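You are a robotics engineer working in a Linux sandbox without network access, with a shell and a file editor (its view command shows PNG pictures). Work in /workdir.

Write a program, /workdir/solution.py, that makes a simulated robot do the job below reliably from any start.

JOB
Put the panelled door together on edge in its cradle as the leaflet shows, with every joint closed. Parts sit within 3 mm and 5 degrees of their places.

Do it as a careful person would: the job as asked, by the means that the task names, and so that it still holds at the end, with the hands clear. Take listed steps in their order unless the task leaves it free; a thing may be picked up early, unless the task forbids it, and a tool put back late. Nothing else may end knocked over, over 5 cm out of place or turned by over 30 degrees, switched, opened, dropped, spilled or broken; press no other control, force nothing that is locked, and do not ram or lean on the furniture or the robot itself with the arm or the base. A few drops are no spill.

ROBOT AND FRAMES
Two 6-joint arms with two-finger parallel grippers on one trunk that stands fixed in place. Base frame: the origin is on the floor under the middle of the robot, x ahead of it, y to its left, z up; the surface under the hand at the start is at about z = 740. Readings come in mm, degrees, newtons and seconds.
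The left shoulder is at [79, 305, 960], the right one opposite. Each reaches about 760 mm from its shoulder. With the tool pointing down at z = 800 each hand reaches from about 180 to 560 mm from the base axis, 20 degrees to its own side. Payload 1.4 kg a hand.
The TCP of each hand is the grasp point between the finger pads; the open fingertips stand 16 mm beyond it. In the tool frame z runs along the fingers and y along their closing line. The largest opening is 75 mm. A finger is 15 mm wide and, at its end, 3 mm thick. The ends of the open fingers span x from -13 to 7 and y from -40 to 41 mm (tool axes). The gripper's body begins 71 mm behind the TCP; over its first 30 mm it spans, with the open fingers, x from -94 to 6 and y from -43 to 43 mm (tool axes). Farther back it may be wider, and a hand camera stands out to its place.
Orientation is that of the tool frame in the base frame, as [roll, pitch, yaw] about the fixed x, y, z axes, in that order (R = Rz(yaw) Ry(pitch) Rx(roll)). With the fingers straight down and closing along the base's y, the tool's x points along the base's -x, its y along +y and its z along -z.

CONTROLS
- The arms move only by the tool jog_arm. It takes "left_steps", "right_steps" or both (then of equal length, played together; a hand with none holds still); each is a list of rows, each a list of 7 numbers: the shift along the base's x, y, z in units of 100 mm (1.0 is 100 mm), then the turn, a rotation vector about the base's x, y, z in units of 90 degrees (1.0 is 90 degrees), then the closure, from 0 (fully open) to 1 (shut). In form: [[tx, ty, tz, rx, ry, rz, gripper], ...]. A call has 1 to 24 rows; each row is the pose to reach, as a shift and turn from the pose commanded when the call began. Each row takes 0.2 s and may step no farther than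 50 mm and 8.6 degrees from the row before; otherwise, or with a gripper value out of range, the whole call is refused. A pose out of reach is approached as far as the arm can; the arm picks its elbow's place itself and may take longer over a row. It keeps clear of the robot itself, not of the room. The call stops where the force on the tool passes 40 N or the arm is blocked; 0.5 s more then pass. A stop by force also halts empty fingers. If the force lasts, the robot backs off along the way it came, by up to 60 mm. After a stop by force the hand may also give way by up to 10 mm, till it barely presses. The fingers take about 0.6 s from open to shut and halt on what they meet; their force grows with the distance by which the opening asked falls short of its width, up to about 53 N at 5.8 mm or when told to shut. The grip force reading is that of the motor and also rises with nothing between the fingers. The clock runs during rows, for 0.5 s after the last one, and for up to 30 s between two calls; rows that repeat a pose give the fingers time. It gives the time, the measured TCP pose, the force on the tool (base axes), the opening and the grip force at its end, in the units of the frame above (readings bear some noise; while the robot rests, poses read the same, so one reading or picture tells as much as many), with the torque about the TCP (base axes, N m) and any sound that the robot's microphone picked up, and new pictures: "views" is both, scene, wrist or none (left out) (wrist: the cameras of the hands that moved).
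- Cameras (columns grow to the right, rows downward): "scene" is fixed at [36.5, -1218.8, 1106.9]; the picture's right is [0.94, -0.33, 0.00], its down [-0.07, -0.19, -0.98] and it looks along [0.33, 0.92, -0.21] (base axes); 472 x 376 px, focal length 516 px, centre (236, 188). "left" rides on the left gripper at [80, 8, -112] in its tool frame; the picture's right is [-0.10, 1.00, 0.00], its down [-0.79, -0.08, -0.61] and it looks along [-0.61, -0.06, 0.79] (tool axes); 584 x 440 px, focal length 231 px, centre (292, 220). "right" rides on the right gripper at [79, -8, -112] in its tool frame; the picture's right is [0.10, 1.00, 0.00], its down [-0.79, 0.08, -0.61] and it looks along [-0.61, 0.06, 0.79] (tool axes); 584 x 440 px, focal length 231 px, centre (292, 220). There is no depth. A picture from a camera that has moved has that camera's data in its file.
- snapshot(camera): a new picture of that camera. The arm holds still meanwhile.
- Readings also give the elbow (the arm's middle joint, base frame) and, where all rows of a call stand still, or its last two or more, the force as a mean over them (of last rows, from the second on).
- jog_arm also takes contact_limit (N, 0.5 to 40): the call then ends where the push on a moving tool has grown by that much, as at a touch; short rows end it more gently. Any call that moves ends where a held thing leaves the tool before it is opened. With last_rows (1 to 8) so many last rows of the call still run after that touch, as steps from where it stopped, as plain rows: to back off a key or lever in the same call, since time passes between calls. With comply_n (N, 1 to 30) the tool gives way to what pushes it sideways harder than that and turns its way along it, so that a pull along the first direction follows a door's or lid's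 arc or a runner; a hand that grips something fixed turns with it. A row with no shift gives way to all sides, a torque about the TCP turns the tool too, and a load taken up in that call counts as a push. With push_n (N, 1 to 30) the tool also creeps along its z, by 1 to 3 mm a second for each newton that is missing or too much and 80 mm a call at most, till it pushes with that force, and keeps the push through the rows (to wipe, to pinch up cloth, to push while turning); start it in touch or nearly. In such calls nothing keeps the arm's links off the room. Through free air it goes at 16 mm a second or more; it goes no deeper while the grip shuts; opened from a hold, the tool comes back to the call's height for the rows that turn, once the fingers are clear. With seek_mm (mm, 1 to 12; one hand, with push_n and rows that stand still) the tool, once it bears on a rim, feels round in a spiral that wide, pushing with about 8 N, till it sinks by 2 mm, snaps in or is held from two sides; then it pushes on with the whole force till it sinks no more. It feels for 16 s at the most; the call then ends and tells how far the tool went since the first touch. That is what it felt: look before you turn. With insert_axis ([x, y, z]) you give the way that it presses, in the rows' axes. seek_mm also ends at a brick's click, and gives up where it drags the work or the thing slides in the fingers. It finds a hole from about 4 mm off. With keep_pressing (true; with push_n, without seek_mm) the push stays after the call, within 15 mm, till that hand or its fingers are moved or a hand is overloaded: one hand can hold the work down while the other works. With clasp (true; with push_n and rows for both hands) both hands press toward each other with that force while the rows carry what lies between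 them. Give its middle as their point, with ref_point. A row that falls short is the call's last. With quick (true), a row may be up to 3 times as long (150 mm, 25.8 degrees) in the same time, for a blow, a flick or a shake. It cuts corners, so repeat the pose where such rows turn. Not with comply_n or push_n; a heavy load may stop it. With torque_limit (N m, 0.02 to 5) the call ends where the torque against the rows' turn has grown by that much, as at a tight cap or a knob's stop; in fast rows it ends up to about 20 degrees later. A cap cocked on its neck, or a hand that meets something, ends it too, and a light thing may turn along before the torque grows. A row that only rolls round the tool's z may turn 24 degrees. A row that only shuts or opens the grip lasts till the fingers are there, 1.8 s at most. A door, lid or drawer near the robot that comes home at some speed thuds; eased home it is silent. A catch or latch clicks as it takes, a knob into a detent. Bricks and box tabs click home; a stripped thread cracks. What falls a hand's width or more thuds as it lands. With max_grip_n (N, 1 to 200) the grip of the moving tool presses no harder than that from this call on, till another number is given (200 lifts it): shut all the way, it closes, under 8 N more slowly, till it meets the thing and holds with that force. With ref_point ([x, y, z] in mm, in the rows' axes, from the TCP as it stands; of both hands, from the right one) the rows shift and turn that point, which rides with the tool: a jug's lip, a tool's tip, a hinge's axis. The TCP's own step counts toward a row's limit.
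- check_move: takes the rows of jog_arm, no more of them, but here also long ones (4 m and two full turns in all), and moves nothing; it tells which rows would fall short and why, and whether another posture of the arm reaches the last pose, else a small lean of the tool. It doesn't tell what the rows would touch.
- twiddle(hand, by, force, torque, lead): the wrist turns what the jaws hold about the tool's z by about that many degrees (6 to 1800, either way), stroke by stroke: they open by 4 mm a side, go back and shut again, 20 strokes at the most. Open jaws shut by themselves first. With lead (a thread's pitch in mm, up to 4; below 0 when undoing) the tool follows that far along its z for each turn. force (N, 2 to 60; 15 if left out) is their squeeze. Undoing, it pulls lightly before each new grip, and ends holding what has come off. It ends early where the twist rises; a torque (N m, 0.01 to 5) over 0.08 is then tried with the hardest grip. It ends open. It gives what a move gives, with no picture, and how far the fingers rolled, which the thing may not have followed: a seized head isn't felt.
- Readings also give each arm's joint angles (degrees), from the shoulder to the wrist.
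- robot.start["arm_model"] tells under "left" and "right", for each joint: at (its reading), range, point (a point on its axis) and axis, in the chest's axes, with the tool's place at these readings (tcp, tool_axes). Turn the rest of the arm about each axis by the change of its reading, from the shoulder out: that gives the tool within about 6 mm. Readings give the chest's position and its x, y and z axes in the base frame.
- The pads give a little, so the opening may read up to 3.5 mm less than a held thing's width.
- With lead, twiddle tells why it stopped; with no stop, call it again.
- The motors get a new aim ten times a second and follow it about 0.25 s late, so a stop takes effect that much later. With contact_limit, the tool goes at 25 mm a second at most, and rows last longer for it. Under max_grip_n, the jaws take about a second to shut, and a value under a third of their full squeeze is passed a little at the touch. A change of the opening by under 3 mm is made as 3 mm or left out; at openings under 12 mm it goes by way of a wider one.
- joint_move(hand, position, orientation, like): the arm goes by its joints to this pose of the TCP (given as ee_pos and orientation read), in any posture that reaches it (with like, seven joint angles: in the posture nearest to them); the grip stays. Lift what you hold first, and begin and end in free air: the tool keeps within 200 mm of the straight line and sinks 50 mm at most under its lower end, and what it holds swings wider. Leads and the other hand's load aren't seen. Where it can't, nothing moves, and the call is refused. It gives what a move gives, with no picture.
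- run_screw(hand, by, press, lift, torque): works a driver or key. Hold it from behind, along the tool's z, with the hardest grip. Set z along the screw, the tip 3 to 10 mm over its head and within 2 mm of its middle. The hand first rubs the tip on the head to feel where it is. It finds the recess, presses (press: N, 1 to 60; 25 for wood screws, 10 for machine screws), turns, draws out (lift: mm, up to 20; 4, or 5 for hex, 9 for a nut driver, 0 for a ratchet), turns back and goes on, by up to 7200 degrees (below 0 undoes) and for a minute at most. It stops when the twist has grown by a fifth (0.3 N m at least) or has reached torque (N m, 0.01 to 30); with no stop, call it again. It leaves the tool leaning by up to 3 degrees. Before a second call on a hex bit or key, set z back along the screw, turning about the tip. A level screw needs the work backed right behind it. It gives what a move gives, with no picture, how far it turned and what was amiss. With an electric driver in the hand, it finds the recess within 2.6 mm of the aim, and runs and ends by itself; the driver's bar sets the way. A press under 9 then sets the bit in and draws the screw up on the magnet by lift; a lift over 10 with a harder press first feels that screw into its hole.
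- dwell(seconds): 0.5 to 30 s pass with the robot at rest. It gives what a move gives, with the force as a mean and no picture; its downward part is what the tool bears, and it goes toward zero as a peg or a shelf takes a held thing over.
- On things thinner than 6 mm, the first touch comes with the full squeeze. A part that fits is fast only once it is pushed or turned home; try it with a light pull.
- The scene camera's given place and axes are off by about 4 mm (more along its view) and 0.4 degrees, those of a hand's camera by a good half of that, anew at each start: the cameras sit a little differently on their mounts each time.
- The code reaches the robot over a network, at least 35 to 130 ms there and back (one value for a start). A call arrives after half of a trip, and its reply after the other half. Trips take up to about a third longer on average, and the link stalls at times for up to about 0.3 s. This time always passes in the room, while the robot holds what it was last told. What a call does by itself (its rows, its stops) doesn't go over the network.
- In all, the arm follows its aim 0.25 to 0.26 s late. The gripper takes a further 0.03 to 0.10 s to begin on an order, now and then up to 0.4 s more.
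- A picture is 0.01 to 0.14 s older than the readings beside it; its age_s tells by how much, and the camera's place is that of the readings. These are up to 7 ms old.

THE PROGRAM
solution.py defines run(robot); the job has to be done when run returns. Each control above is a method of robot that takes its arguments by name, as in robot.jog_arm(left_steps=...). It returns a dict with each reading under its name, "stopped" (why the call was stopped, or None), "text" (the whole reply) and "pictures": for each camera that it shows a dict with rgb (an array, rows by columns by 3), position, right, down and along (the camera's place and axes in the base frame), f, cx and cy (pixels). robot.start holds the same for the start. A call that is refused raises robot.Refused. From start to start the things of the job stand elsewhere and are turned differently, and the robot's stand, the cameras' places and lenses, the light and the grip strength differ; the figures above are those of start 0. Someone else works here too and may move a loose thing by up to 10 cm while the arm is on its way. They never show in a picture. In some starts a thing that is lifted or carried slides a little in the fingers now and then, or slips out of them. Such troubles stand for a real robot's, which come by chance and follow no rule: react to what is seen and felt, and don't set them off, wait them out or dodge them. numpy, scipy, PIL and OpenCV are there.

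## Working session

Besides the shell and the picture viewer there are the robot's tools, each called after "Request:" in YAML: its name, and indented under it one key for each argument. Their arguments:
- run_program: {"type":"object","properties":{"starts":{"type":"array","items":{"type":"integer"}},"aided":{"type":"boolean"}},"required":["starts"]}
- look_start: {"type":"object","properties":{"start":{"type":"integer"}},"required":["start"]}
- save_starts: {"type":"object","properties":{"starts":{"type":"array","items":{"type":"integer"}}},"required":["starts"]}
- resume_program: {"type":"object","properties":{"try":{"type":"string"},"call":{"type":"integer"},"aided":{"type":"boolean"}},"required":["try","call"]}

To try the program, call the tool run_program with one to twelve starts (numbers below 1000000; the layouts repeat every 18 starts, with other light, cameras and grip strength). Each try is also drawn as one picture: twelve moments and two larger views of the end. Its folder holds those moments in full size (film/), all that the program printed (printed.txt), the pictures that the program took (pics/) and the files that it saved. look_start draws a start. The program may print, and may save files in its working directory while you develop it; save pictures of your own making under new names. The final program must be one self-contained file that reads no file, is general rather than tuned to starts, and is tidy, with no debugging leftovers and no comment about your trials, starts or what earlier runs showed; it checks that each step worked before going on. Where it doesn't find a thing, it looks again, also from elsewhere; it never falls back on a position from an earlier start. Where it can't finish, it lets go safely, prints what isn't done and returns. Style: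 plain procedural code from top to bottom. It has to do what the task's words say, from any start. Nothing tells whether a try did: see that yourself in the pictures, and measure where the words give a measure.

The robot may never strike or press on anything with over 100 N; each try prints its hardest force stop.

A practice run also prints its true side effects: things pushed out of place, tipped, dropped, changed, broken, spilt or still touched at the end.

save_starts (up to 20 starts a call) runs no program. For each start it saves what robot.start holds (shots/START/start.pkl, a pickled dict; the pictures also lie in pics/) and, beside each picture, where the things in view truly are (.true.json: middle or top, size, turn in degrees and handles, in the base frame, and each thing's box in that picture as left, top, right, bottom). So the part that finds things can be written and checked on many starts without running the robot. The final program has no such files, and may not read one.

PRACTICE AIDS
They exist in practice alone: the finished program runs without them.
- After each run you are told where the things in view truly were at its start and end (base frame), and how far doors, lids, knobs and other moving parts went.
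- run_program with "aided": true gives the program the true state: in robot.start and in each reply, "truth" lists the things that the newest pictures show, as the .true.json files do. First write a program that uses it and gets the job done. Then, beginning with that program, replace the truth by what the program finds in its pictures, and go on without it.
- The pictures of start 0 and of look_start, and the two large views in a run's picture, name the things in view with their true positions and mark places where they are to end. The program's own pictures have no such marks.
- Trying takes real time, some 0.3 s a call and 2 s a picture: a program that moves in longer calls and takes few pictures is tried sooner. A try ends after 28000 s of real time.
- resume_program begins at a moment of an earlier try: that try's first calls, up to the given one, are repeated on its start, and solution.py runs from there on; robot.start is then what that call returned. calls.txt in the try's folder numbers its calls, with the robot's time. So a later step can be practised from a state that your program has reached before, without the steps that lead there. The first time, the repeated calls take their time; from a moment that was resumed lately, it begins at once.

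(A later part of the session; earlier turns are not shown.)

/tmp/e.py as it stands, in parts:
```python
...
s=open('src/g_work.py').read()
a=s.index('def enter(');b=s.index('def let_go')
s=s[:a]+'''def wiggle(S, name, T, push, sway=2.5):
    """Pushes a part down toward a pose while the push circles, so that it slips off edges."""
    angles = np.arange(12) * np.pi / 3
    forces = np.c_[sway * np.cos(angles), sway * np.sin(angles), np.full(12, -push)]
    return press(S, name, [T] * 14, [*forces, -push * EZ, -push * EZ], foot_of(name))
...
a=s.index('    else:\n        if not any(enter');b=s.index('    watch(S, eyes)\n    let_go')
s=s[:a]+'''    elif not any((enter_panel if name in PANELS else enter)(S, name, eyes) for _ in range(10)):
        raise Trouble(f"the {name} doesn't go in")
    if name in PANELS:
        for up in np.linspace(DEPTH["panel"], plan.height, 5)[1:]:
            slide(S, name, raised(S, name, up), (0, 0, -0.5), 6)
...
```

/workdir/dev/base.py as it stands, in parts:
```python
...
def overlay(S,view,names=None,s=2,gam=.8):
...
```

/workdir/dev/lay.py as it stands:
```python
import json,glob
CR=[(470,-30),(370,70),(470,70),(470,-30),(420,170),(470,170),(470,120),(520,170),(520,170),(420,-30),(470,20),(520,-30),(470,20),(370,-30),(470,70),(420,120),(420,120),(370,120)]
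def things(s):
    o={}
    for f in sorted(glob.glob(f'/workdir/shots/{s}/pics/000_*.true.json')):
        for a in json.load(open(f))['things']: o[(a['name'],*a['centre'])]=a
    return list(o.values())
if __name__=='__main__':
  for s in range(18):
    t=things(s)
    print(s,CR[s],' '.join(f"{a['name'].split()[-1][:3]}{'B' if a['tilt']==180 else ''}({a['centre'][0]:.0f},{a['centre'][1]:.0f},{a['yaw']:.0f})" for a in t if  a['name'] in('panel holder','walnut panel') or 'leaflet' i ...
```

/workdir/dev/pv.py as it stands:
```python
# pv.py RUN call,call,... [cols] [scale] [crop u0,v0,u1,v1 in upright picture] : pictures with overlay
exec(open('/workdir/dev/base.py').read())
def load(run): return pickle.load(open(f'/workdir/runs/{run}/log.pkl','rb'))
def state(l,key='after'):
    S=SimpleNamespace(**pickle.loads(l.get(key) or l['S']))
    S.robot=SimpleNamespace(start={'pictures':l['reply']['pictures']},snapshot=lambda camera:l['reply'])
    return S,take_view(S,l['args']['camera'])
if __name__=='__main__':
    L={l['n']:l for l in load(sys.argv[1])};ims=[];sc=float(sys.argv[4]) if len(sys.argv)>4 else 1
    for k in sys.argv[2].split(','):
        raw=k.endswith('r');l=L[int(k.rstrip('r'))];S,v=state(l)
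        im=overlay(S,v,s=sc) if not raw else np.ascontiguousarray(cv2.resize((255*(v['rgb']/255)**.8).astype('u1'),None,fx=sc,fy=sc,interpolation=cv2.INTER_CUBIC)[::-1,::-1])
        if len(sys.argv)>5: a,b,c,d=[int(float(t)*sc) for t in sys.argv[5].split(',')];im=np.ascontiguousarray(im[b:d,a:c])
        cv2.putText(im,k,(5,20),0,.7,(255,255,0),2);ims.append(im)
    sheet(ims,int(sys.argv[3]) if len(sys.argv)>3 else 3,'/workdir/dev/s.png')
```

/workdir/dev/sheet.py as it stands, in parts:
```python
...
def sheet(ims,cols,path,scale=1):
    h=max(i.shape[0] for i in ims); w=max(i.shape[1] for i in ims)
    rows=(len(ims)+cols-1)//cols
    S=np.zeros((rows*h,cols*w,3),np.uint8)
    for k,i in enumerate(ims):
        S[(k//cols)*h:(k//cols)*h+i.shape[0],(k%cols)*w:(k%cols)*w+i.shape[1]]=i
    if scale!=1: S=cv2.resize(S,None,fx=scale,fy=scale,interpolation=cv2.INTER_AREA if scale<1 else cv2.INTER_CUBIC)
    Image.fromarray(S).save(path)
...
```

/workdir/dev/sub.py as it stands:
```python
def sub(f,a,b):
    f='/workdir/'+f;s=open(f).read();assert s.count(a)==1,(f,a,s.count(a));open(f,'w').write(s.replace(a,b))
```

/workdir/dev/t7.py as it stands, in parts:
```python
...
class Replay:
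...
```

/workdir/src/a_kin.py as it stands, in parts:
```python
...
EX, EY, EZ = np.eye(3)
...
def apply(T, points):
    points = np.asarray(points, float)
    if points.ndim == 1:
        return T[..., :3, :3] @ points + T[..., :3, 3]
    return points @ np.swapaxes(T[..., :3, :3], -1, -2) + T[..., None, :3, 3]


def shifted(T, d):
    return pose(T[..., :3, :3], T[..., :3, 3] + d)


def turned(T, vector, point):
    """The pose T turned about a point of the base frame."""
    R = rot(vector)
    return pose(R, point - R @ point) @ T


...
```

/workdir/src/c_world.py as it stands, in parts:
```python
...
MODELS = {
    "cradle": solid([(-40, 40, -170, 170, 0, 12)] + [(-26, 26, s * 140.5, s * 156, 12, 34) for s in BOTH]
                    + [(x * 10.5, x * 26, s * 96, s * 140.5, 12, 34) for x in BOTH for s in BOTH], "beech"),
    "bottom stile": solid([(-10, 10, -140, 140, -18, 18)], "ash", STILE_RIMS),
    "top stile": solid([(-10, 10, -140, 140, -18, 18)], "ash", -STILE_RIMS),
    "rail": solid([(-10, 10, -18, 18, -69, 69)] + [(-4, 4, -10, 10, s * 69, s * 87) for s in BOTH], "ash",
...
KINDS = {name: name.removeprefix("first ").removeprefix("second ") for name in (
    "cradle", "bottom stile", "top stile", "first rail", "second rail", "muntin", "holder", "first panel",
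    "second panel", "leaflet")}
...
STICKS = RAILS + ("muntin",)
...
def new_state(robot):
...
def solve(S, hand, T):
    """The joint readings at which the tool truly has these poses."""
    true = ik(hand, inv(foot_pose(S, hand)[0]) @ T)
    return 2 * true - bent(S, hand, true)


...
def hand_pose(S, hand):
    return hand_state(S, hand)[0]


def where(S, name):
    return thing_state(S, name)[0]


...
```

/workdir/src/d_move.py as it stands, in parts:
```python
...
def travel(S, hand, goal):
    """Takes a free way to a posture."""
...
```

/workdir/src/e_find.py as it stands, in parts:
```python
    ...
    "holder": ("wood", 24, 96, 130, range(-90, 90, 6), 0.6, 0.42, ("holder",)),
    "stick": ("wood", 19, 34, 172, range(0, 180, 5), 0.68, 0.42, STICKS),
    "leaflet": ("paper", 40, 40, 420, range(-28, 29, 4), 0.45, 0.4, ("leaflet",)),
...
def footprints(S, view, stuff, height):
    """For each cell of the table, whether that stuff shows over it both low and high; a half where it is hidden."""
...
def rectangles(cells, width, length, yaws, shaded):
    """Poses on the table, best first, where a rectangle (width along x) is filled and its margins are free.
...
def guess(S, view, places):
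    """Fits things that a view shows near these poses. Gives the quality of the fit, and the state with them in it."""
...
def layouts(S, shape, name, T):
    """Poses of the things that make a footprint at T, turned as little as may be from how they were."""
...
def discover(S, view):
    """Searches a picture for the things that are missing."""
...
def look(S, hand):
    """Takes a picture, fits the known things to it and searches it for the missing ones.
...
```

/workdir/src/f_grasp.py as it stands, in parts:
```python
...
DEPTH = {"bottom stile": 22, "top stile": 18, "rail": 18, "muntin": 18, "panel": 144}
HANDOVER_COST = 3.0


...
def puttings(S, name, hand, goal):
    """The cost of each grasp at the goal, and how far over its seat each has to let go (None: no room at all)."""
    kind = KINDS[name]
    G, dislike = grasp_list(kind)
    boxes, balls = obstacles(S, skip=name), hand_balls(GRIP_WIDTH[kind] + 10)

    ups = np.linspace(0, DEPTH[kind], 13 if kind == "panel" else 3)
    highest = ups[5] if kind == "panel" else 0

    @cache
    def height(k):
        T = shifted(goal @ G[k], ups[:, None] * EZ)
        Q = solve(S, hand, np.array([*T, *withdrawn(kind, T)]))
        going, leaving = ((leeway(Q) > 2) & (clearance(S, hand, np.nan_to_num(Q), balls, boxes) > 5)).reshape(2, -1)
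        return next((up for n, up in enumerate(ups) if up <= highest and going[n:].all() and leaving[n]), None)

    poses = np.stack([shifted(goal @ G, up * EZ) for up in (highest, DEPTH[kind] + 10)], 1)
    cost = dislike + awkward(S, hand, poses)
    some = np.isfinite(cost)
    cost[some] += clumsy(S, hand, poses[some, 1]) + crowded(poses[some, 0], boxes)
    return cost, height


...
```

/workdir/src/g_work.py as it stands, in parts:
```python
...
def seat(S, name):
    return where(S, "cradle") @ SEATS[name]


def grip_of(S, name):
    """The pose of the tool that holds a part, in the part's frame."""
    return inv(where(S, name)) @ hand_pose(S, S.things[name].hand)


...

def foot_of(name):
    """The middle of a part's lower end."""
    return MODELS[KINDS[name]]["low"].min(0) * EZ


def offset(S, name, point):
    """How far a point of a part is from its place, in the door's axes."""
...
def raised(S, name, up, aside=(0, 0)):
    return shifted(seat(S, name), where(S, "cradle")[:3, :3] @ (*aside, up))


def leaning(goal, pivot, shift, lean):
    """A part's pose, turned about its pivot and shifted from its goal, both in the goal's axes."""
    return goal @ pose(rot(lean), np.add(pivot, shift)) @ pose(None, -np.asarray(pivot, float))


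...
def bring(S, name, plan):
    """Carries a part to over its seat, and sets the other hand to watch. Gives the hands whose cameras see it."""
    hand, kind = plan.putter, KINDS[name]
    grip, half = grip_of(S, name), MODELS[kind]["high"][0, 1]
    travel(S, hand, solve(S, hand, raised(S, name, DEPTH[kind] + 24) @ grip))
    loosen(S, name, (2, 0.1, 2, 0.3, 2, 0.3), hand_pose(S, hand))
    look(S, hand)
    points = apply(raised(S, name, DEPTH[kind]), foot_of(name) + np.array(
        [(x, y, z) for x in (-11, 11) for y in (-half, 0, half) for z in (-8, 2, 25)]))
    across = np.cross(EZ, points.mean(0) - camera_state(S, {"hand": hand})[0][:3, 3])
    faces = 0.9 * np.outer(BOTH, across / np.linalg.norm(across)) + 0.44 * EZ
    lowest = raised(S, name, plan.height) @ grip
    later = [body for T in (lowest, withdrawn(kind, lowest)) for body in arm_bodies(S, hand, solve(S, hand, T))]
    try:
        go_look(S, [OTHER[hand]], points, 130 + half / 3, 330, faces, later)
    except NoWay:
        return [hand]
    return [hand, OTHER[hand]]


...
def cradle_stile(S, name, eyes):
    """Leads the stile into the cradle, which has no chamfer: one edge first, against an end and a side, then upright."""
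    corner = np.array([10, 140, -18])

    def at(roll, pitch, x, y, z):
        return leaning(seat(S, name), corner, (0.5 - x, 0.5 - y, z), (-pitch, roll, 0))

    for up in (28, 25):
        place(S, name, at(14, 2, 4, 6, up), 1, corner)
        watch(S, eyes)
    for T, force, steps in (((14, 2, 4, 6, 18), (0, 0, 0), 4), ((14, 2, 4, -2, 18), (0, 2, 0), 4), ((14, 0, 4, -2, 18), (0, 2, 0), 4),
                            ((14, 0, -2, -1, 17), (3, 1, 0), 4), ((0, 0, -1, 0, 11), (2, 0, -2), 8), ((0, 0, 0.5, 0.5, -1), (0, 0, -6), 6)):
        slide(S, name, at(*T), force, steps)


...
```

View /workdir/dev/s1.png

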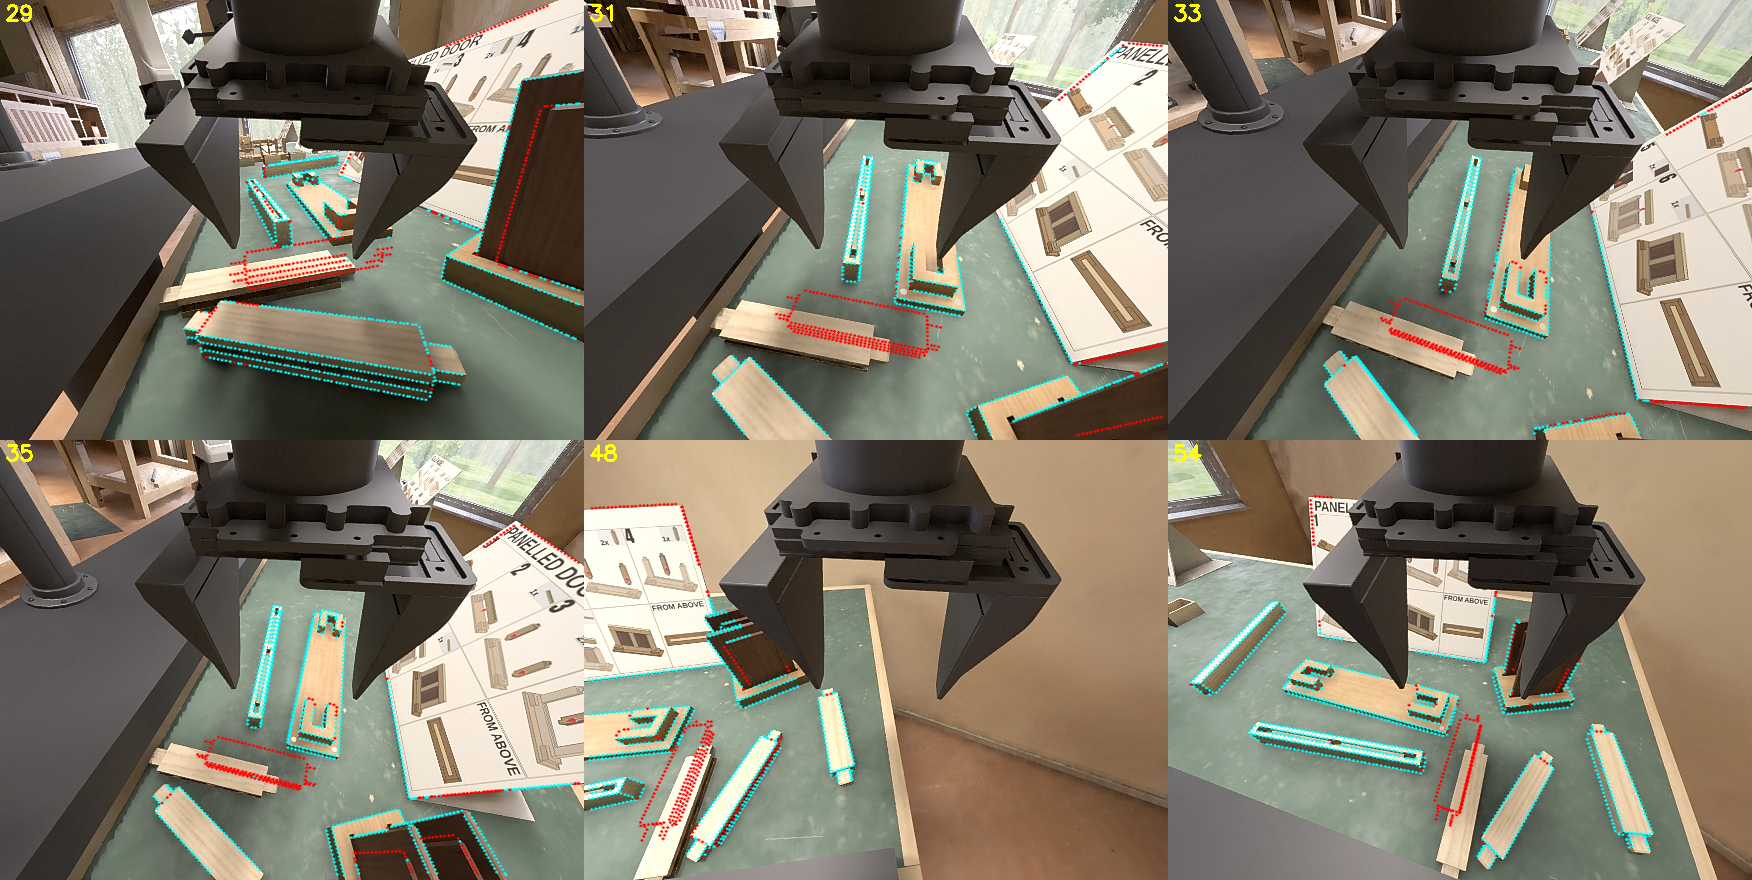

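View /workdir/dev/s.png

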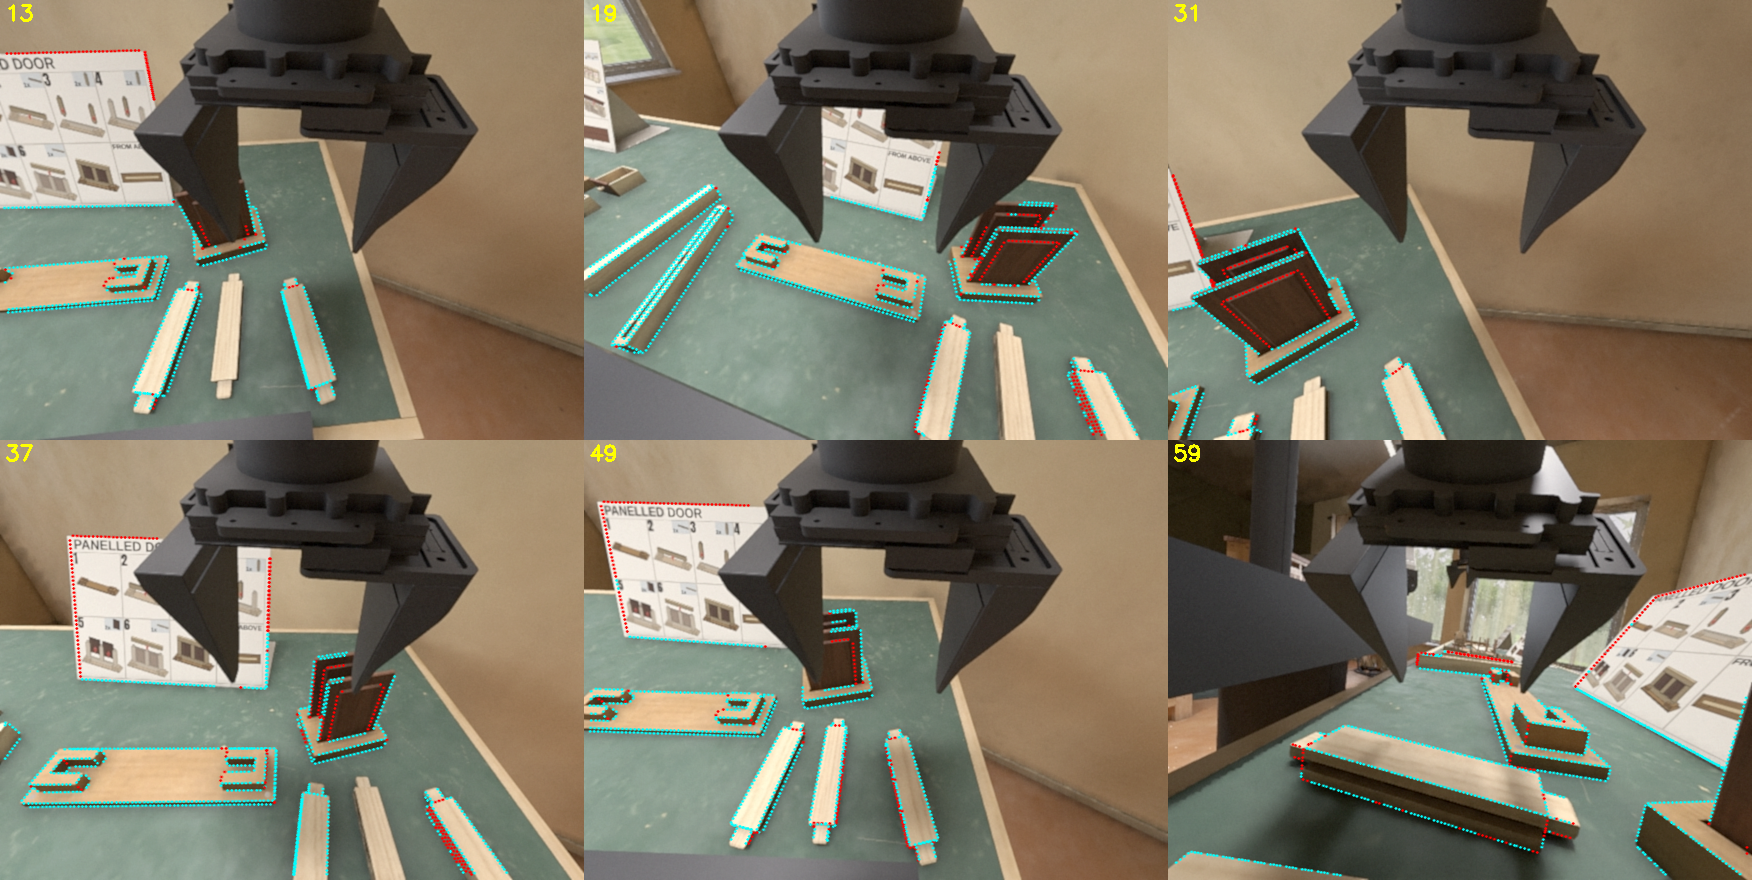

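```bash
cd /workdir; cat > dev/t24.py <<'E'
__name__='x'
exec(open('/workdir/dev/pv.py').read())
ims=[]
for run,calls,miss in (('024_start19',(31,33,35,48,54),'first rail'),('024_start31',(13,19,49),'muntin')):
    L={l['n']:l for l in load(run)}
    for k in calls:
        S,v=state(L[k]);S.missing=S.missing|{miss}
        cells=footprints(S,v,'wood',19)
        r=rectangles(cells,34,172,range(0,180,5),False)
        print(run,k,[(round(float(s),2),T[:2,3].round().tolist(),round(guess(S,v,layouts(S,'stick',miss,T))[0],2)) for s,T in r])
        ims.append(cv2.resize(cv2.cvtColor((cells[30:240,:130]*255).astype('u1'),cv2.COLOR_GRAY2RGB),None,fx=3,fy=3,interpolation=0))
sheet(ims,4,'/workdir/dev/s.png')
E
python3 dev/t24.py
```

```text
024_start19 31 [(0.57, [262.0, -160.0], np.float64(0.59))]
024_start19 33 [(0.6, [262.0, -158.0], np.float64(0.26))]
024_start19 35 [(0.58, [262.0, -160.0], np.float64(0.33)), (0.44, [613.0, -112.0], np.float64(0.2))]
024_start19 48 [(0.54, [250.0, -160.0], np.float64(0.65))]
024_start19 54 [(0.65, [250.0, -160.0], np.float64(0.92)), (0.48, [501.0, 464.0], 0.0), (0.45, [380.0, 424.0], np.float64(0.46))]
024_start31 13 [(0.92, [268.0, -328.0], np.float64(0.33))]
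024_start31 19 [(0.57, [535.0, -426.0], 0.0), (0.56, [271.0, -332.0], np.float64(0.42)), (0.5, [423.0, 361.0], 0.0)]
024_start31 49 [(0.92, [265.0, -334.0], np.float64(0.51))]
```

View /workdir/dev/s.png

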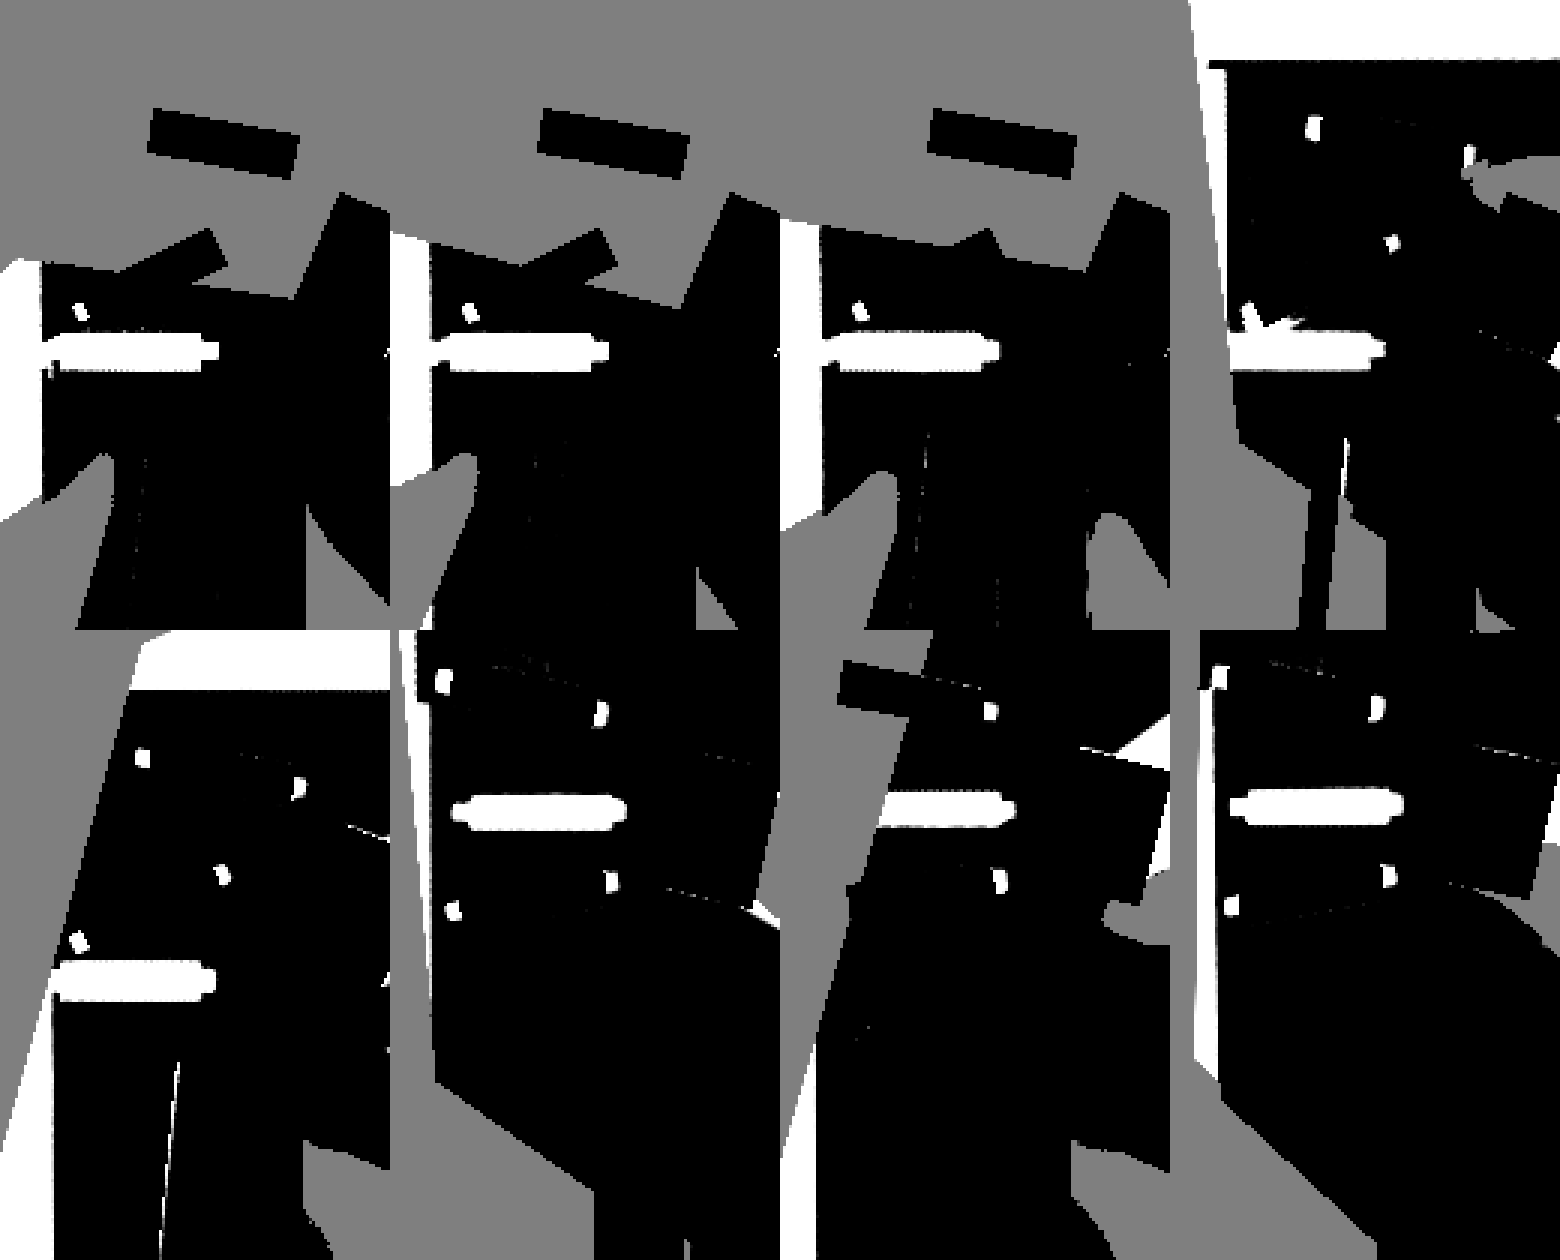

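```bash
cd /workdir; cat > dev/t24.py <<'E'
__name__='x'
exec(open('/workdir/dev/pv.py').read())
ims=[]
for run,calls,miss in (('024_start19',(31,33,35,48,54),'first rail'),('024_start31',(13,19,49),'muntin')):
    L={l['n']:l for l in load(run)}
    for k in calls:
        S,v=state(L[k]);S.missing=S.missing|{miss}
        cells=footprints(S,v,'wood',19)
        cells=cv2.morphologyEx(cells,cv2.MORPH_OPEN,cv2.getStructuringElement(cv2.MORPH_ELLIPSE,(9,9)))
        r=rectangles(cells,34,140,range(0,180,5),False)
        g=[guess(S,v,layouts(S,'stick',miss,T)) for s,T in r]
        print(run,k,[(round(float(s),2),T[:2,3].round().tolist(),round(float(q),2)) for (s,T),(q,_) in zip(r,g)])
        if run[-2:]=='31': ims.append(overlay(g[0][1],v,[miss],4)[4*250:,4*170:4*480])
sheet(ims,2,'/workdir/dev/s.png')
E
python3 dev/t24.py; head -c 1500 dev/t8.py
```

```text
024_start19 31 [(0.68, [250.0, -160.0], 0.6)]
024_start19 33 [(0.67, [254.0, -160.0], 0.46)]
024_start19 35 [(0.6, [256.0, -160.0], 0.41)]
024_start19 48 [(0.66, [250.0, -160.0], 0.65)]
024_start19 54 [(0.57, [256.0, -160.0], 0.92)]
024_start31 13 [(0.76, [271.0, -328.0], 0.33)]
024_start31 19 [(0.68, [280.0, -332.0], 0.38), (0.51, [535.0, -426.0], 0.0)]
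024_start31 49 [(0.76, [268.0, -334.0], 0.5)]
exec(open('/workdir/dev/t7.py').read().split("if __name__")[0])
D={k:[] for k in SHAPES};G=[]
for run in sorted(glob.glob('runs/008_*')):
    R=Replay(run);S=new_state(R);W=truth_world(R.n)
    for k,h in enumerate(R.views(S)):
        v=take_view(S,h)
        K=SimpleNamespace(**{**vars(S),'things':{},'x':S.x.copy(),'P':S.P.copy()})
        for n,T in W.items(): define(K,n,T,(3,3,.1,.1,.1,.5) if n=='cradle' else (.5,.5,.2,.2,.2,.4))
        K.x,K.P,q=fit(K,v,list(W));M=camera_state(K,v)[0]@inv(camera_state(S,v)[0])
        for n in RAILS+('muntin',)+STILES:
            for f in ((EZ,) if n in STILES else (EY,-EY)):
                g=groove_shade(K,v,n,f)
                if g==g: G.append((n=='muntin' or n=='bottom stile' or n in RAILS and f[1]<0,n[-5:],g))
        if k%2: continue
        for nm,(stuff,hs,w,l,ys,names) in SHAPES.items():
            for sc,T in rectangles(footprints(S,v,stuff,hs),w,l,ys,nm in('holder','leaflet')):
                res=[(guess(S,v,p),list(p)[0]) for p in layouts(S,nm,T)]
                (q,tr),n=max(res,key=lambda r:r[0][0])
                p=(camera_state(K,v)[0]@inv(camera_state(tr,v)[0])@where(tr,n))[:3,3]
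                d,m=min([(np.linalg.norm(p[:2]-where(K,m)[:2,3]),m) for m in names if m in W] or [(0,n)])
                D[nm].append((d<18,sc,q,KINDS[m]==KINDS[n],p))
for nm,L in D.items():
    for ok in(1,0): print(nm,ok,np.sort([l[2] for l in L if l[0]==ok])[::1 if ok else -1][:28].round(2),sum(l[0]==ok for l in L))
print('wrong kind'
```

View /workdir/dev/s.png

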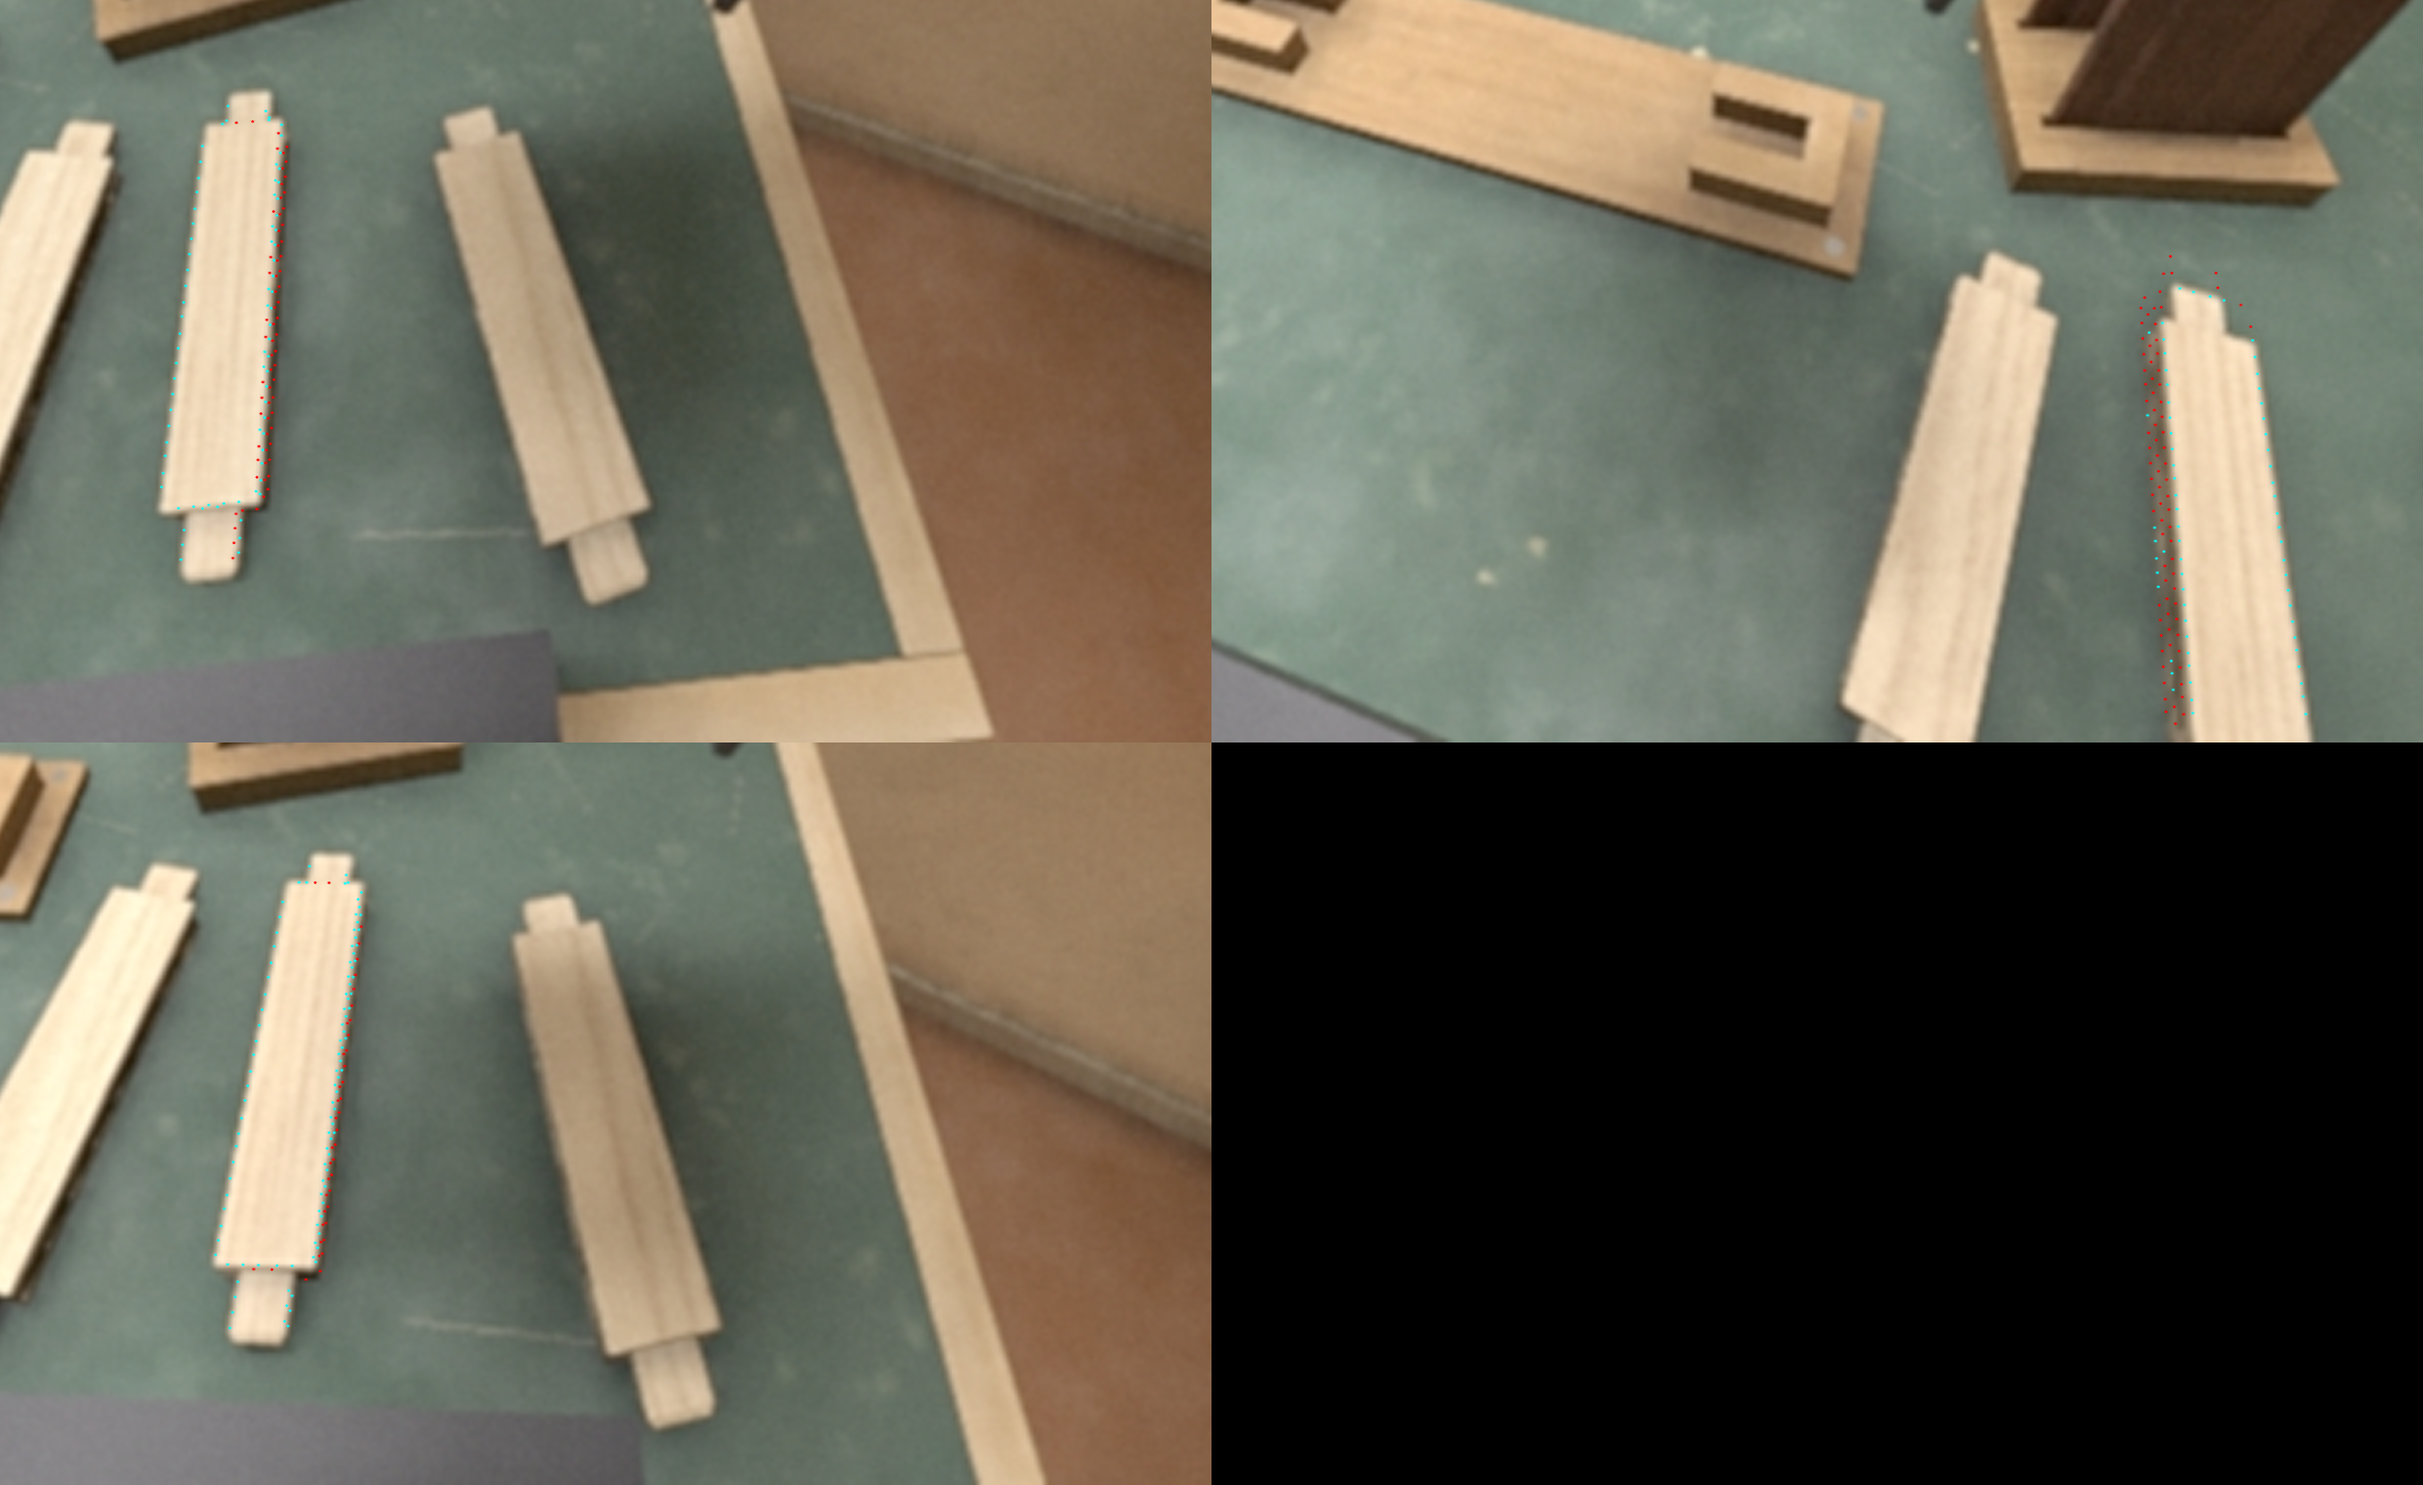

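```bash
cd /workdir; cat dev/t7.py; cat dev/t9.py | head -30
```

```text
exec(open('/workdir/dev/base.py').read())
class Replay:
    def __init__(s,run):
        s.L=pickle.load(open(run+'/log.pkl','rb'));n=int(run.split('start')[1]);s.n=n
        s.start=pickle.load(open(f'/workdir/shots/{n%18}/start.pkl','rb'))
    def views(s,S):
        for l in s.L:
            if l['name']=='snapshot':
                s.cur=l['reply'];h=l['args']['camera']
                for k,a in pickle.loads(l['S'])['arms'].items(): S.arms[k].side=a.side;S.arms[k].aim=a.q
                yield h
            else: take_readings(S,l['reply'])
    def snapshot(s,camera): return s.cur
if __name__=='__main__':
  ims=[]
  for run in sorted(glob.glob('runs/008_*')):
    R=Replay(run);S=new_state(R);W=truth_world(R.n)
    for k,h in enumerate(R.views(S)):
        v=take_view(S,h);t=time.time();o=''
        for nm,stuff,hs,w,l,ys,ob in(('cradle','wood',12,80,340,range(-20,21,4),0),('stile','wood',35,20,280,range(0,180,3),0),('stick','wood',19,34,172,range(0,180,5),0),('holder','wood',24,96,130,range(0,180,6),1),('leaflet','paper',40,40,420,range(-24,25,4),1)):
            c=footprints(S,v,stuff,hs)
            for sc,T in rectangles(c,w,l,ys,ob):
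                d=min([np.linalg.norm(T[:2,3]-X[:2,3]) for n,X in W.items() if nm in n or nm=='stick' and n[-4:] in('rail','ntin') or nm=='panel' and n=='holder'] or [0])
                o+=f' {nm[:4]}{sc:.2f}'+('!' if d>45 else '')+(f'({T[0,3]:.0f},{T[1,3]:.0f})' if nm=='leaflet' else '')
        if k in(0,1,2,5): print(R.n,k,f'{time.time()-t:.1f}s',o)
        if k==1: ims.append((255*np.dstack([v['wood'],v['paper'],0*v['wood']])*~v['mask'][...,None]).astype('u1')[::-1,::-1])
  sheet(ims,4,'dev/s.png',.7)
exec(open('/workdir/dev/t7.py').read().split("if __name__")[0])
def report(S,W):
    o=''
    for n in KINDS:
        if n not in S.things: o+=f' NO {n}';continue
        p=where(S,n)[:3,3];c=[(np.linalg.norm(p-T[:3,3]),m) for m,T in W.items() if KINDS[m]==KINDS[n]]
        o+=f' {n[:3]}{n[-3:]}:'+(f'{min(c)[0]:.1f}' if c else f'({p[0]:.0f},{p[1]:.0f},{turn_of(where(S,n)@pose(rot(-30*EY)))[2]:.0f})')
    return o
if __name__=='__main__':
  for run in sorted(glob.glob('runs/008_*')):
    R=Replay(run);S=new_state(R);W=truth_world(R.n);t=time.time();o='';
    for k,h in enumerate(R.views(S)):
        v=look(S,h);discover(S,v);o+=f" {len(S.things)}"+''.join('!'+n for n in v['lost'])
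    print(R.n,f'{time.time()-t:.1f}s',o,'\n   ',report(S,W))
```

```bash
cd /workdir; python3 - <<'E'
exec(open('dev/sub.py').read())
sub('src/e_find.py','range(0, 180, 5), 0.68, 0.42, STICKS','range(0, 180, 5), 0.55, 0.33, STICKS')
sub('dev/t9.py',"v=look(S,h);discover(S,v);","v=look(S,h);")
sub('dev/t7.py',"S.arms[k].side=a.side;","S.arms[k].side=S.arms[k].lash=a.side;")
E
python3 dev/t9.py; python3 - <<'E'
exec(open('/workdir/dev/base.py').read())
S=SimpleNamespace(**pickle.loads(open('runs/024_start31/state_84.pkl','rb').read()))
print(S.arms['left'].q,hand_pose(S,'left'),grip_of(S,'bottom stile'),S.plan.put,where(S,'cradle'))
n='bottom stile';corner=np.array([10,140,-18])
for roll in (14,-14,0):
  T=leaning(seat(S,n),corner,(-3.5,-5.5,28),(-2,roll,0))@grip_of(S,n);print(solve(S,'left',T))
E
```

```text
19 2.0s  3 4 4 9 10 10 10 10 
     cradle:10.5 botile:10.3 topile:11.2 firail:10.3 secail:9.8 muntin:10.0 holder:10.2 firnel:11.0 secnel:10.5 lealet:(517,80,4)
20 1.9s  3 5 9 10 10 10 10 10 
     cradle:15.6 botile:13.6 topile:18.6 firail:13.2 secail:17.1 muntin:16.4 holder:21.8 firnel:21.6 secnel:22.7 lealet:(668,38,17)
22 1.6s  3 7 8 10 10 10 10 10 
     cradle:10.5 botile:13.5 topile:15.9 firail:7.9 secail:5.2 muntin:7.8 holder:11.5 firnel:11.2 secnel:12.6 lealet:(581,339,-8)
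25 1.7s  5 6 7 7 7 10 10 10 
     cradle:12.3 botile:7.4 topile:14.8 firail:8.8 secail:10.3 muntin:10.3 holder:9.6 firnel:8.7 secnel:9.8 lealet:(707,262,-5)
27 2.2s  2 4 5 6 10 10 10 10 
     cradle:5.9 botile:24.6 topile:5.4 firail:6.3 secail:6.7 muntin:6.2 holder:5.7 firnel:4.7 secnel:5.4 lealet:(631,-50,6)
28 3.1s  3 3 6 6!bottom stile!first rail!second rail!muntin 9 9 9 9 
     cradle:26.1 botile:16.9 NO top stile firail:97.6 secail:37.3 muntin:149.5 holder:38.2 firnel:37.7 secnel:39.7 lealet:(645,197,9)
29 2.0s  3 5 7 7 10 10 10 10 
     cradle:5.0 botile:5.4 topile:5.9 firail:4.8 secail:4.9 muntin:5.3 holder:4.9 firnel:3.9 secnel:4.8 lealet:(600,18,7)
31 3.1s  2 2 6 6 8 8 8 8 
     cradle:6.5 botile:6.6 NO top stile firail:6.0 NO second rail muntin:6.2 holder:5.3 firnel:4.8 secnel:5.6 lealet:(569,40,-4)
32 3.1s  1 1 2 4 6 9 9 10 
     cradle:2.8 botile:2.1 topile:2.0 firail:4.4 secail:11.4 muntin:4.0 holder:3.8 firnel:3.5 secnel:3.7 lealet:(621,126,8)
35 2.3s  7 8 9 9 9 9 9 9 
     cradle:3.5 NO bottom stile topile:4.2 firail:2.9 secail:1.1 muntin:1.9 holder:2.4 firnel:3.5 secnel:2.9 lealet:(591,239,-7)
[ 49.99  55.66  58.71  66.28  87.26 -40.86] [[  0.02   1.    -0.01 363.34]
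 [  1.    -0.02  -0.01 -40.36]
 [ -0.01  -0.01  -1.   823.14]
 [  0.     0.     0.     1.  ]] [[ 0.    1.   -0.01  0.47]
 [ 1.   -0.    0.02 -0.19]
 [ 0.02 -0.01 -1.    7.36]
 [ 0.    0.    0.    1.  ]] [[-0.  1.  0.  0.]
 [ 1.  0. -0.  0.]
 [-0.  0. -1.  3.]
 [ 0.  0.  0.  1.]] [[  1.     0.02   0.   366.46]
 [ -0.02   1.    -0.   -38.24]
 [ -0.     0.     1.   739.69]
 [  0.     0.     0.     1.  ]]
[nan nan nan nan nan nan]
[ 54.47  47.87  78.24  46.29  98.57 -36.77]
[ 49.97  57.1   59.02  64.47  87.1  -40.7 ]
```

```bash
cd /workdir; python3 - <<'E'
exec(open('dev/sub.py').read())
sub('dev/t9.py',"R=Replay(run);S=new_state(R);","R=Replay(run);S=new_state(R)\n    for h,a in pickle.loads(next(l for l in R.L if l['S'])['S'])['arms'].items(): S.arms[h].mount=a.mount;S.arms[h].lens=getattr(a,'lens',None) or S.arms[h].lens\n    ")
sub('dev/t9.py',"sorted(glob.glob('runs/008_*'))","sorted(glob.glob('runs/008_*')+glob.glob('runs/009_*')+glob.glob('runs/024_*'))")
sub('dev/t9.py',"        v=look(S,h);","        if k>=16: break\n        v=look(S,h);")
sub('src/g_work.py','corner = np.array([10, 140, -18])','corner = np.array([-10, 140, -18])')
sub('src/g_work.py','(0.5 - x, 0.5 - y, z), (-pitch, roll, 0))','(x - 0.5, 0.5 - y, z), (-pitch, -roll, 0))')
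sub('src/g_work.py','((14, 0, -2, -1, 17), (3, 1, 0), 4), ((0, 0, -1, 0, 11), (2, 0, -2), 8), ((0, 0, 0.5, 0.5, -1), (0, 0, -6), 6)):','((14, 0, -2, -1, 17), (-3, 1, 0), 4), ((0, 0, -1, 0, 11), (-2, 0, -2), 8), ((0, 0, 0.5, 0.5, -1), (0, 0, -6), 6)):')
sub('src/f_grasp.py','''    poses = np.stack([shifted(goal @ G, up * EZ) for up in (highest, DEPTH[kind] + 10)], 1)
''','''    entry = turned(shifted(goal, (DEPTH[kind] + 10) * EZ), -LEAN.get(kind, 0) * EY, apply(goal, foot_of(name)) + DEPTH[kind] * EZ)
    poses = np.stack([shifted(goal, highest * EZ) @ G, shifted(goal, (DEPTH[kind] + 6) * EZ) @ G, shifted(entry, 16 * EZ) @ G], 1)
''')
sub('src/f_grasp.py','HANDOVER_COST = 3.0\n','''LEAN = {"bottom stile": 14, "panel": 11}
HANDOVER_COST = 3.0


def foot_of(name):
    """The middle of a part's lower end."""
    return MODELS[KINDS[name]]["low"].min(0) * EZ
''')
sub('src/g_work.py','''def foot_of(name):
    """The middle of a part's lower end."""
    return MODELS[KINDS[name]]["low"].min(0) * EZ


''','')
sub('src/g_work.py','''    travel(S, hand, solve(S, hand, raised(S, name, DEPTH[kind] + 24) @ grip))
''','''    above = leaning(seat(S, name), foot_of(name), (0, 0, DEPTH[kind] + 26), (0, -LEAN.get(kind, 0), 0))
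    travel(S, hand, solve(S, hand, above @ grip))
''')
E
python3 dev/t9.py
```

```text
Traceback (most recent call last):
  File "/workdir/dev/t9.py", line 12, in <module>
    for h,a in pickle.loads(next(l for l in R.L if l['S'])['S'])['arms'].items(): S.arms[h].mount=a.mount;S.arms[h].lens=getattr(a,'lens',None) or S.arms[h].lens
                                                                                                  ^^^^^^^
AttributeError: 'types.SimpleNamespace' object has no attribute 'mount'
```

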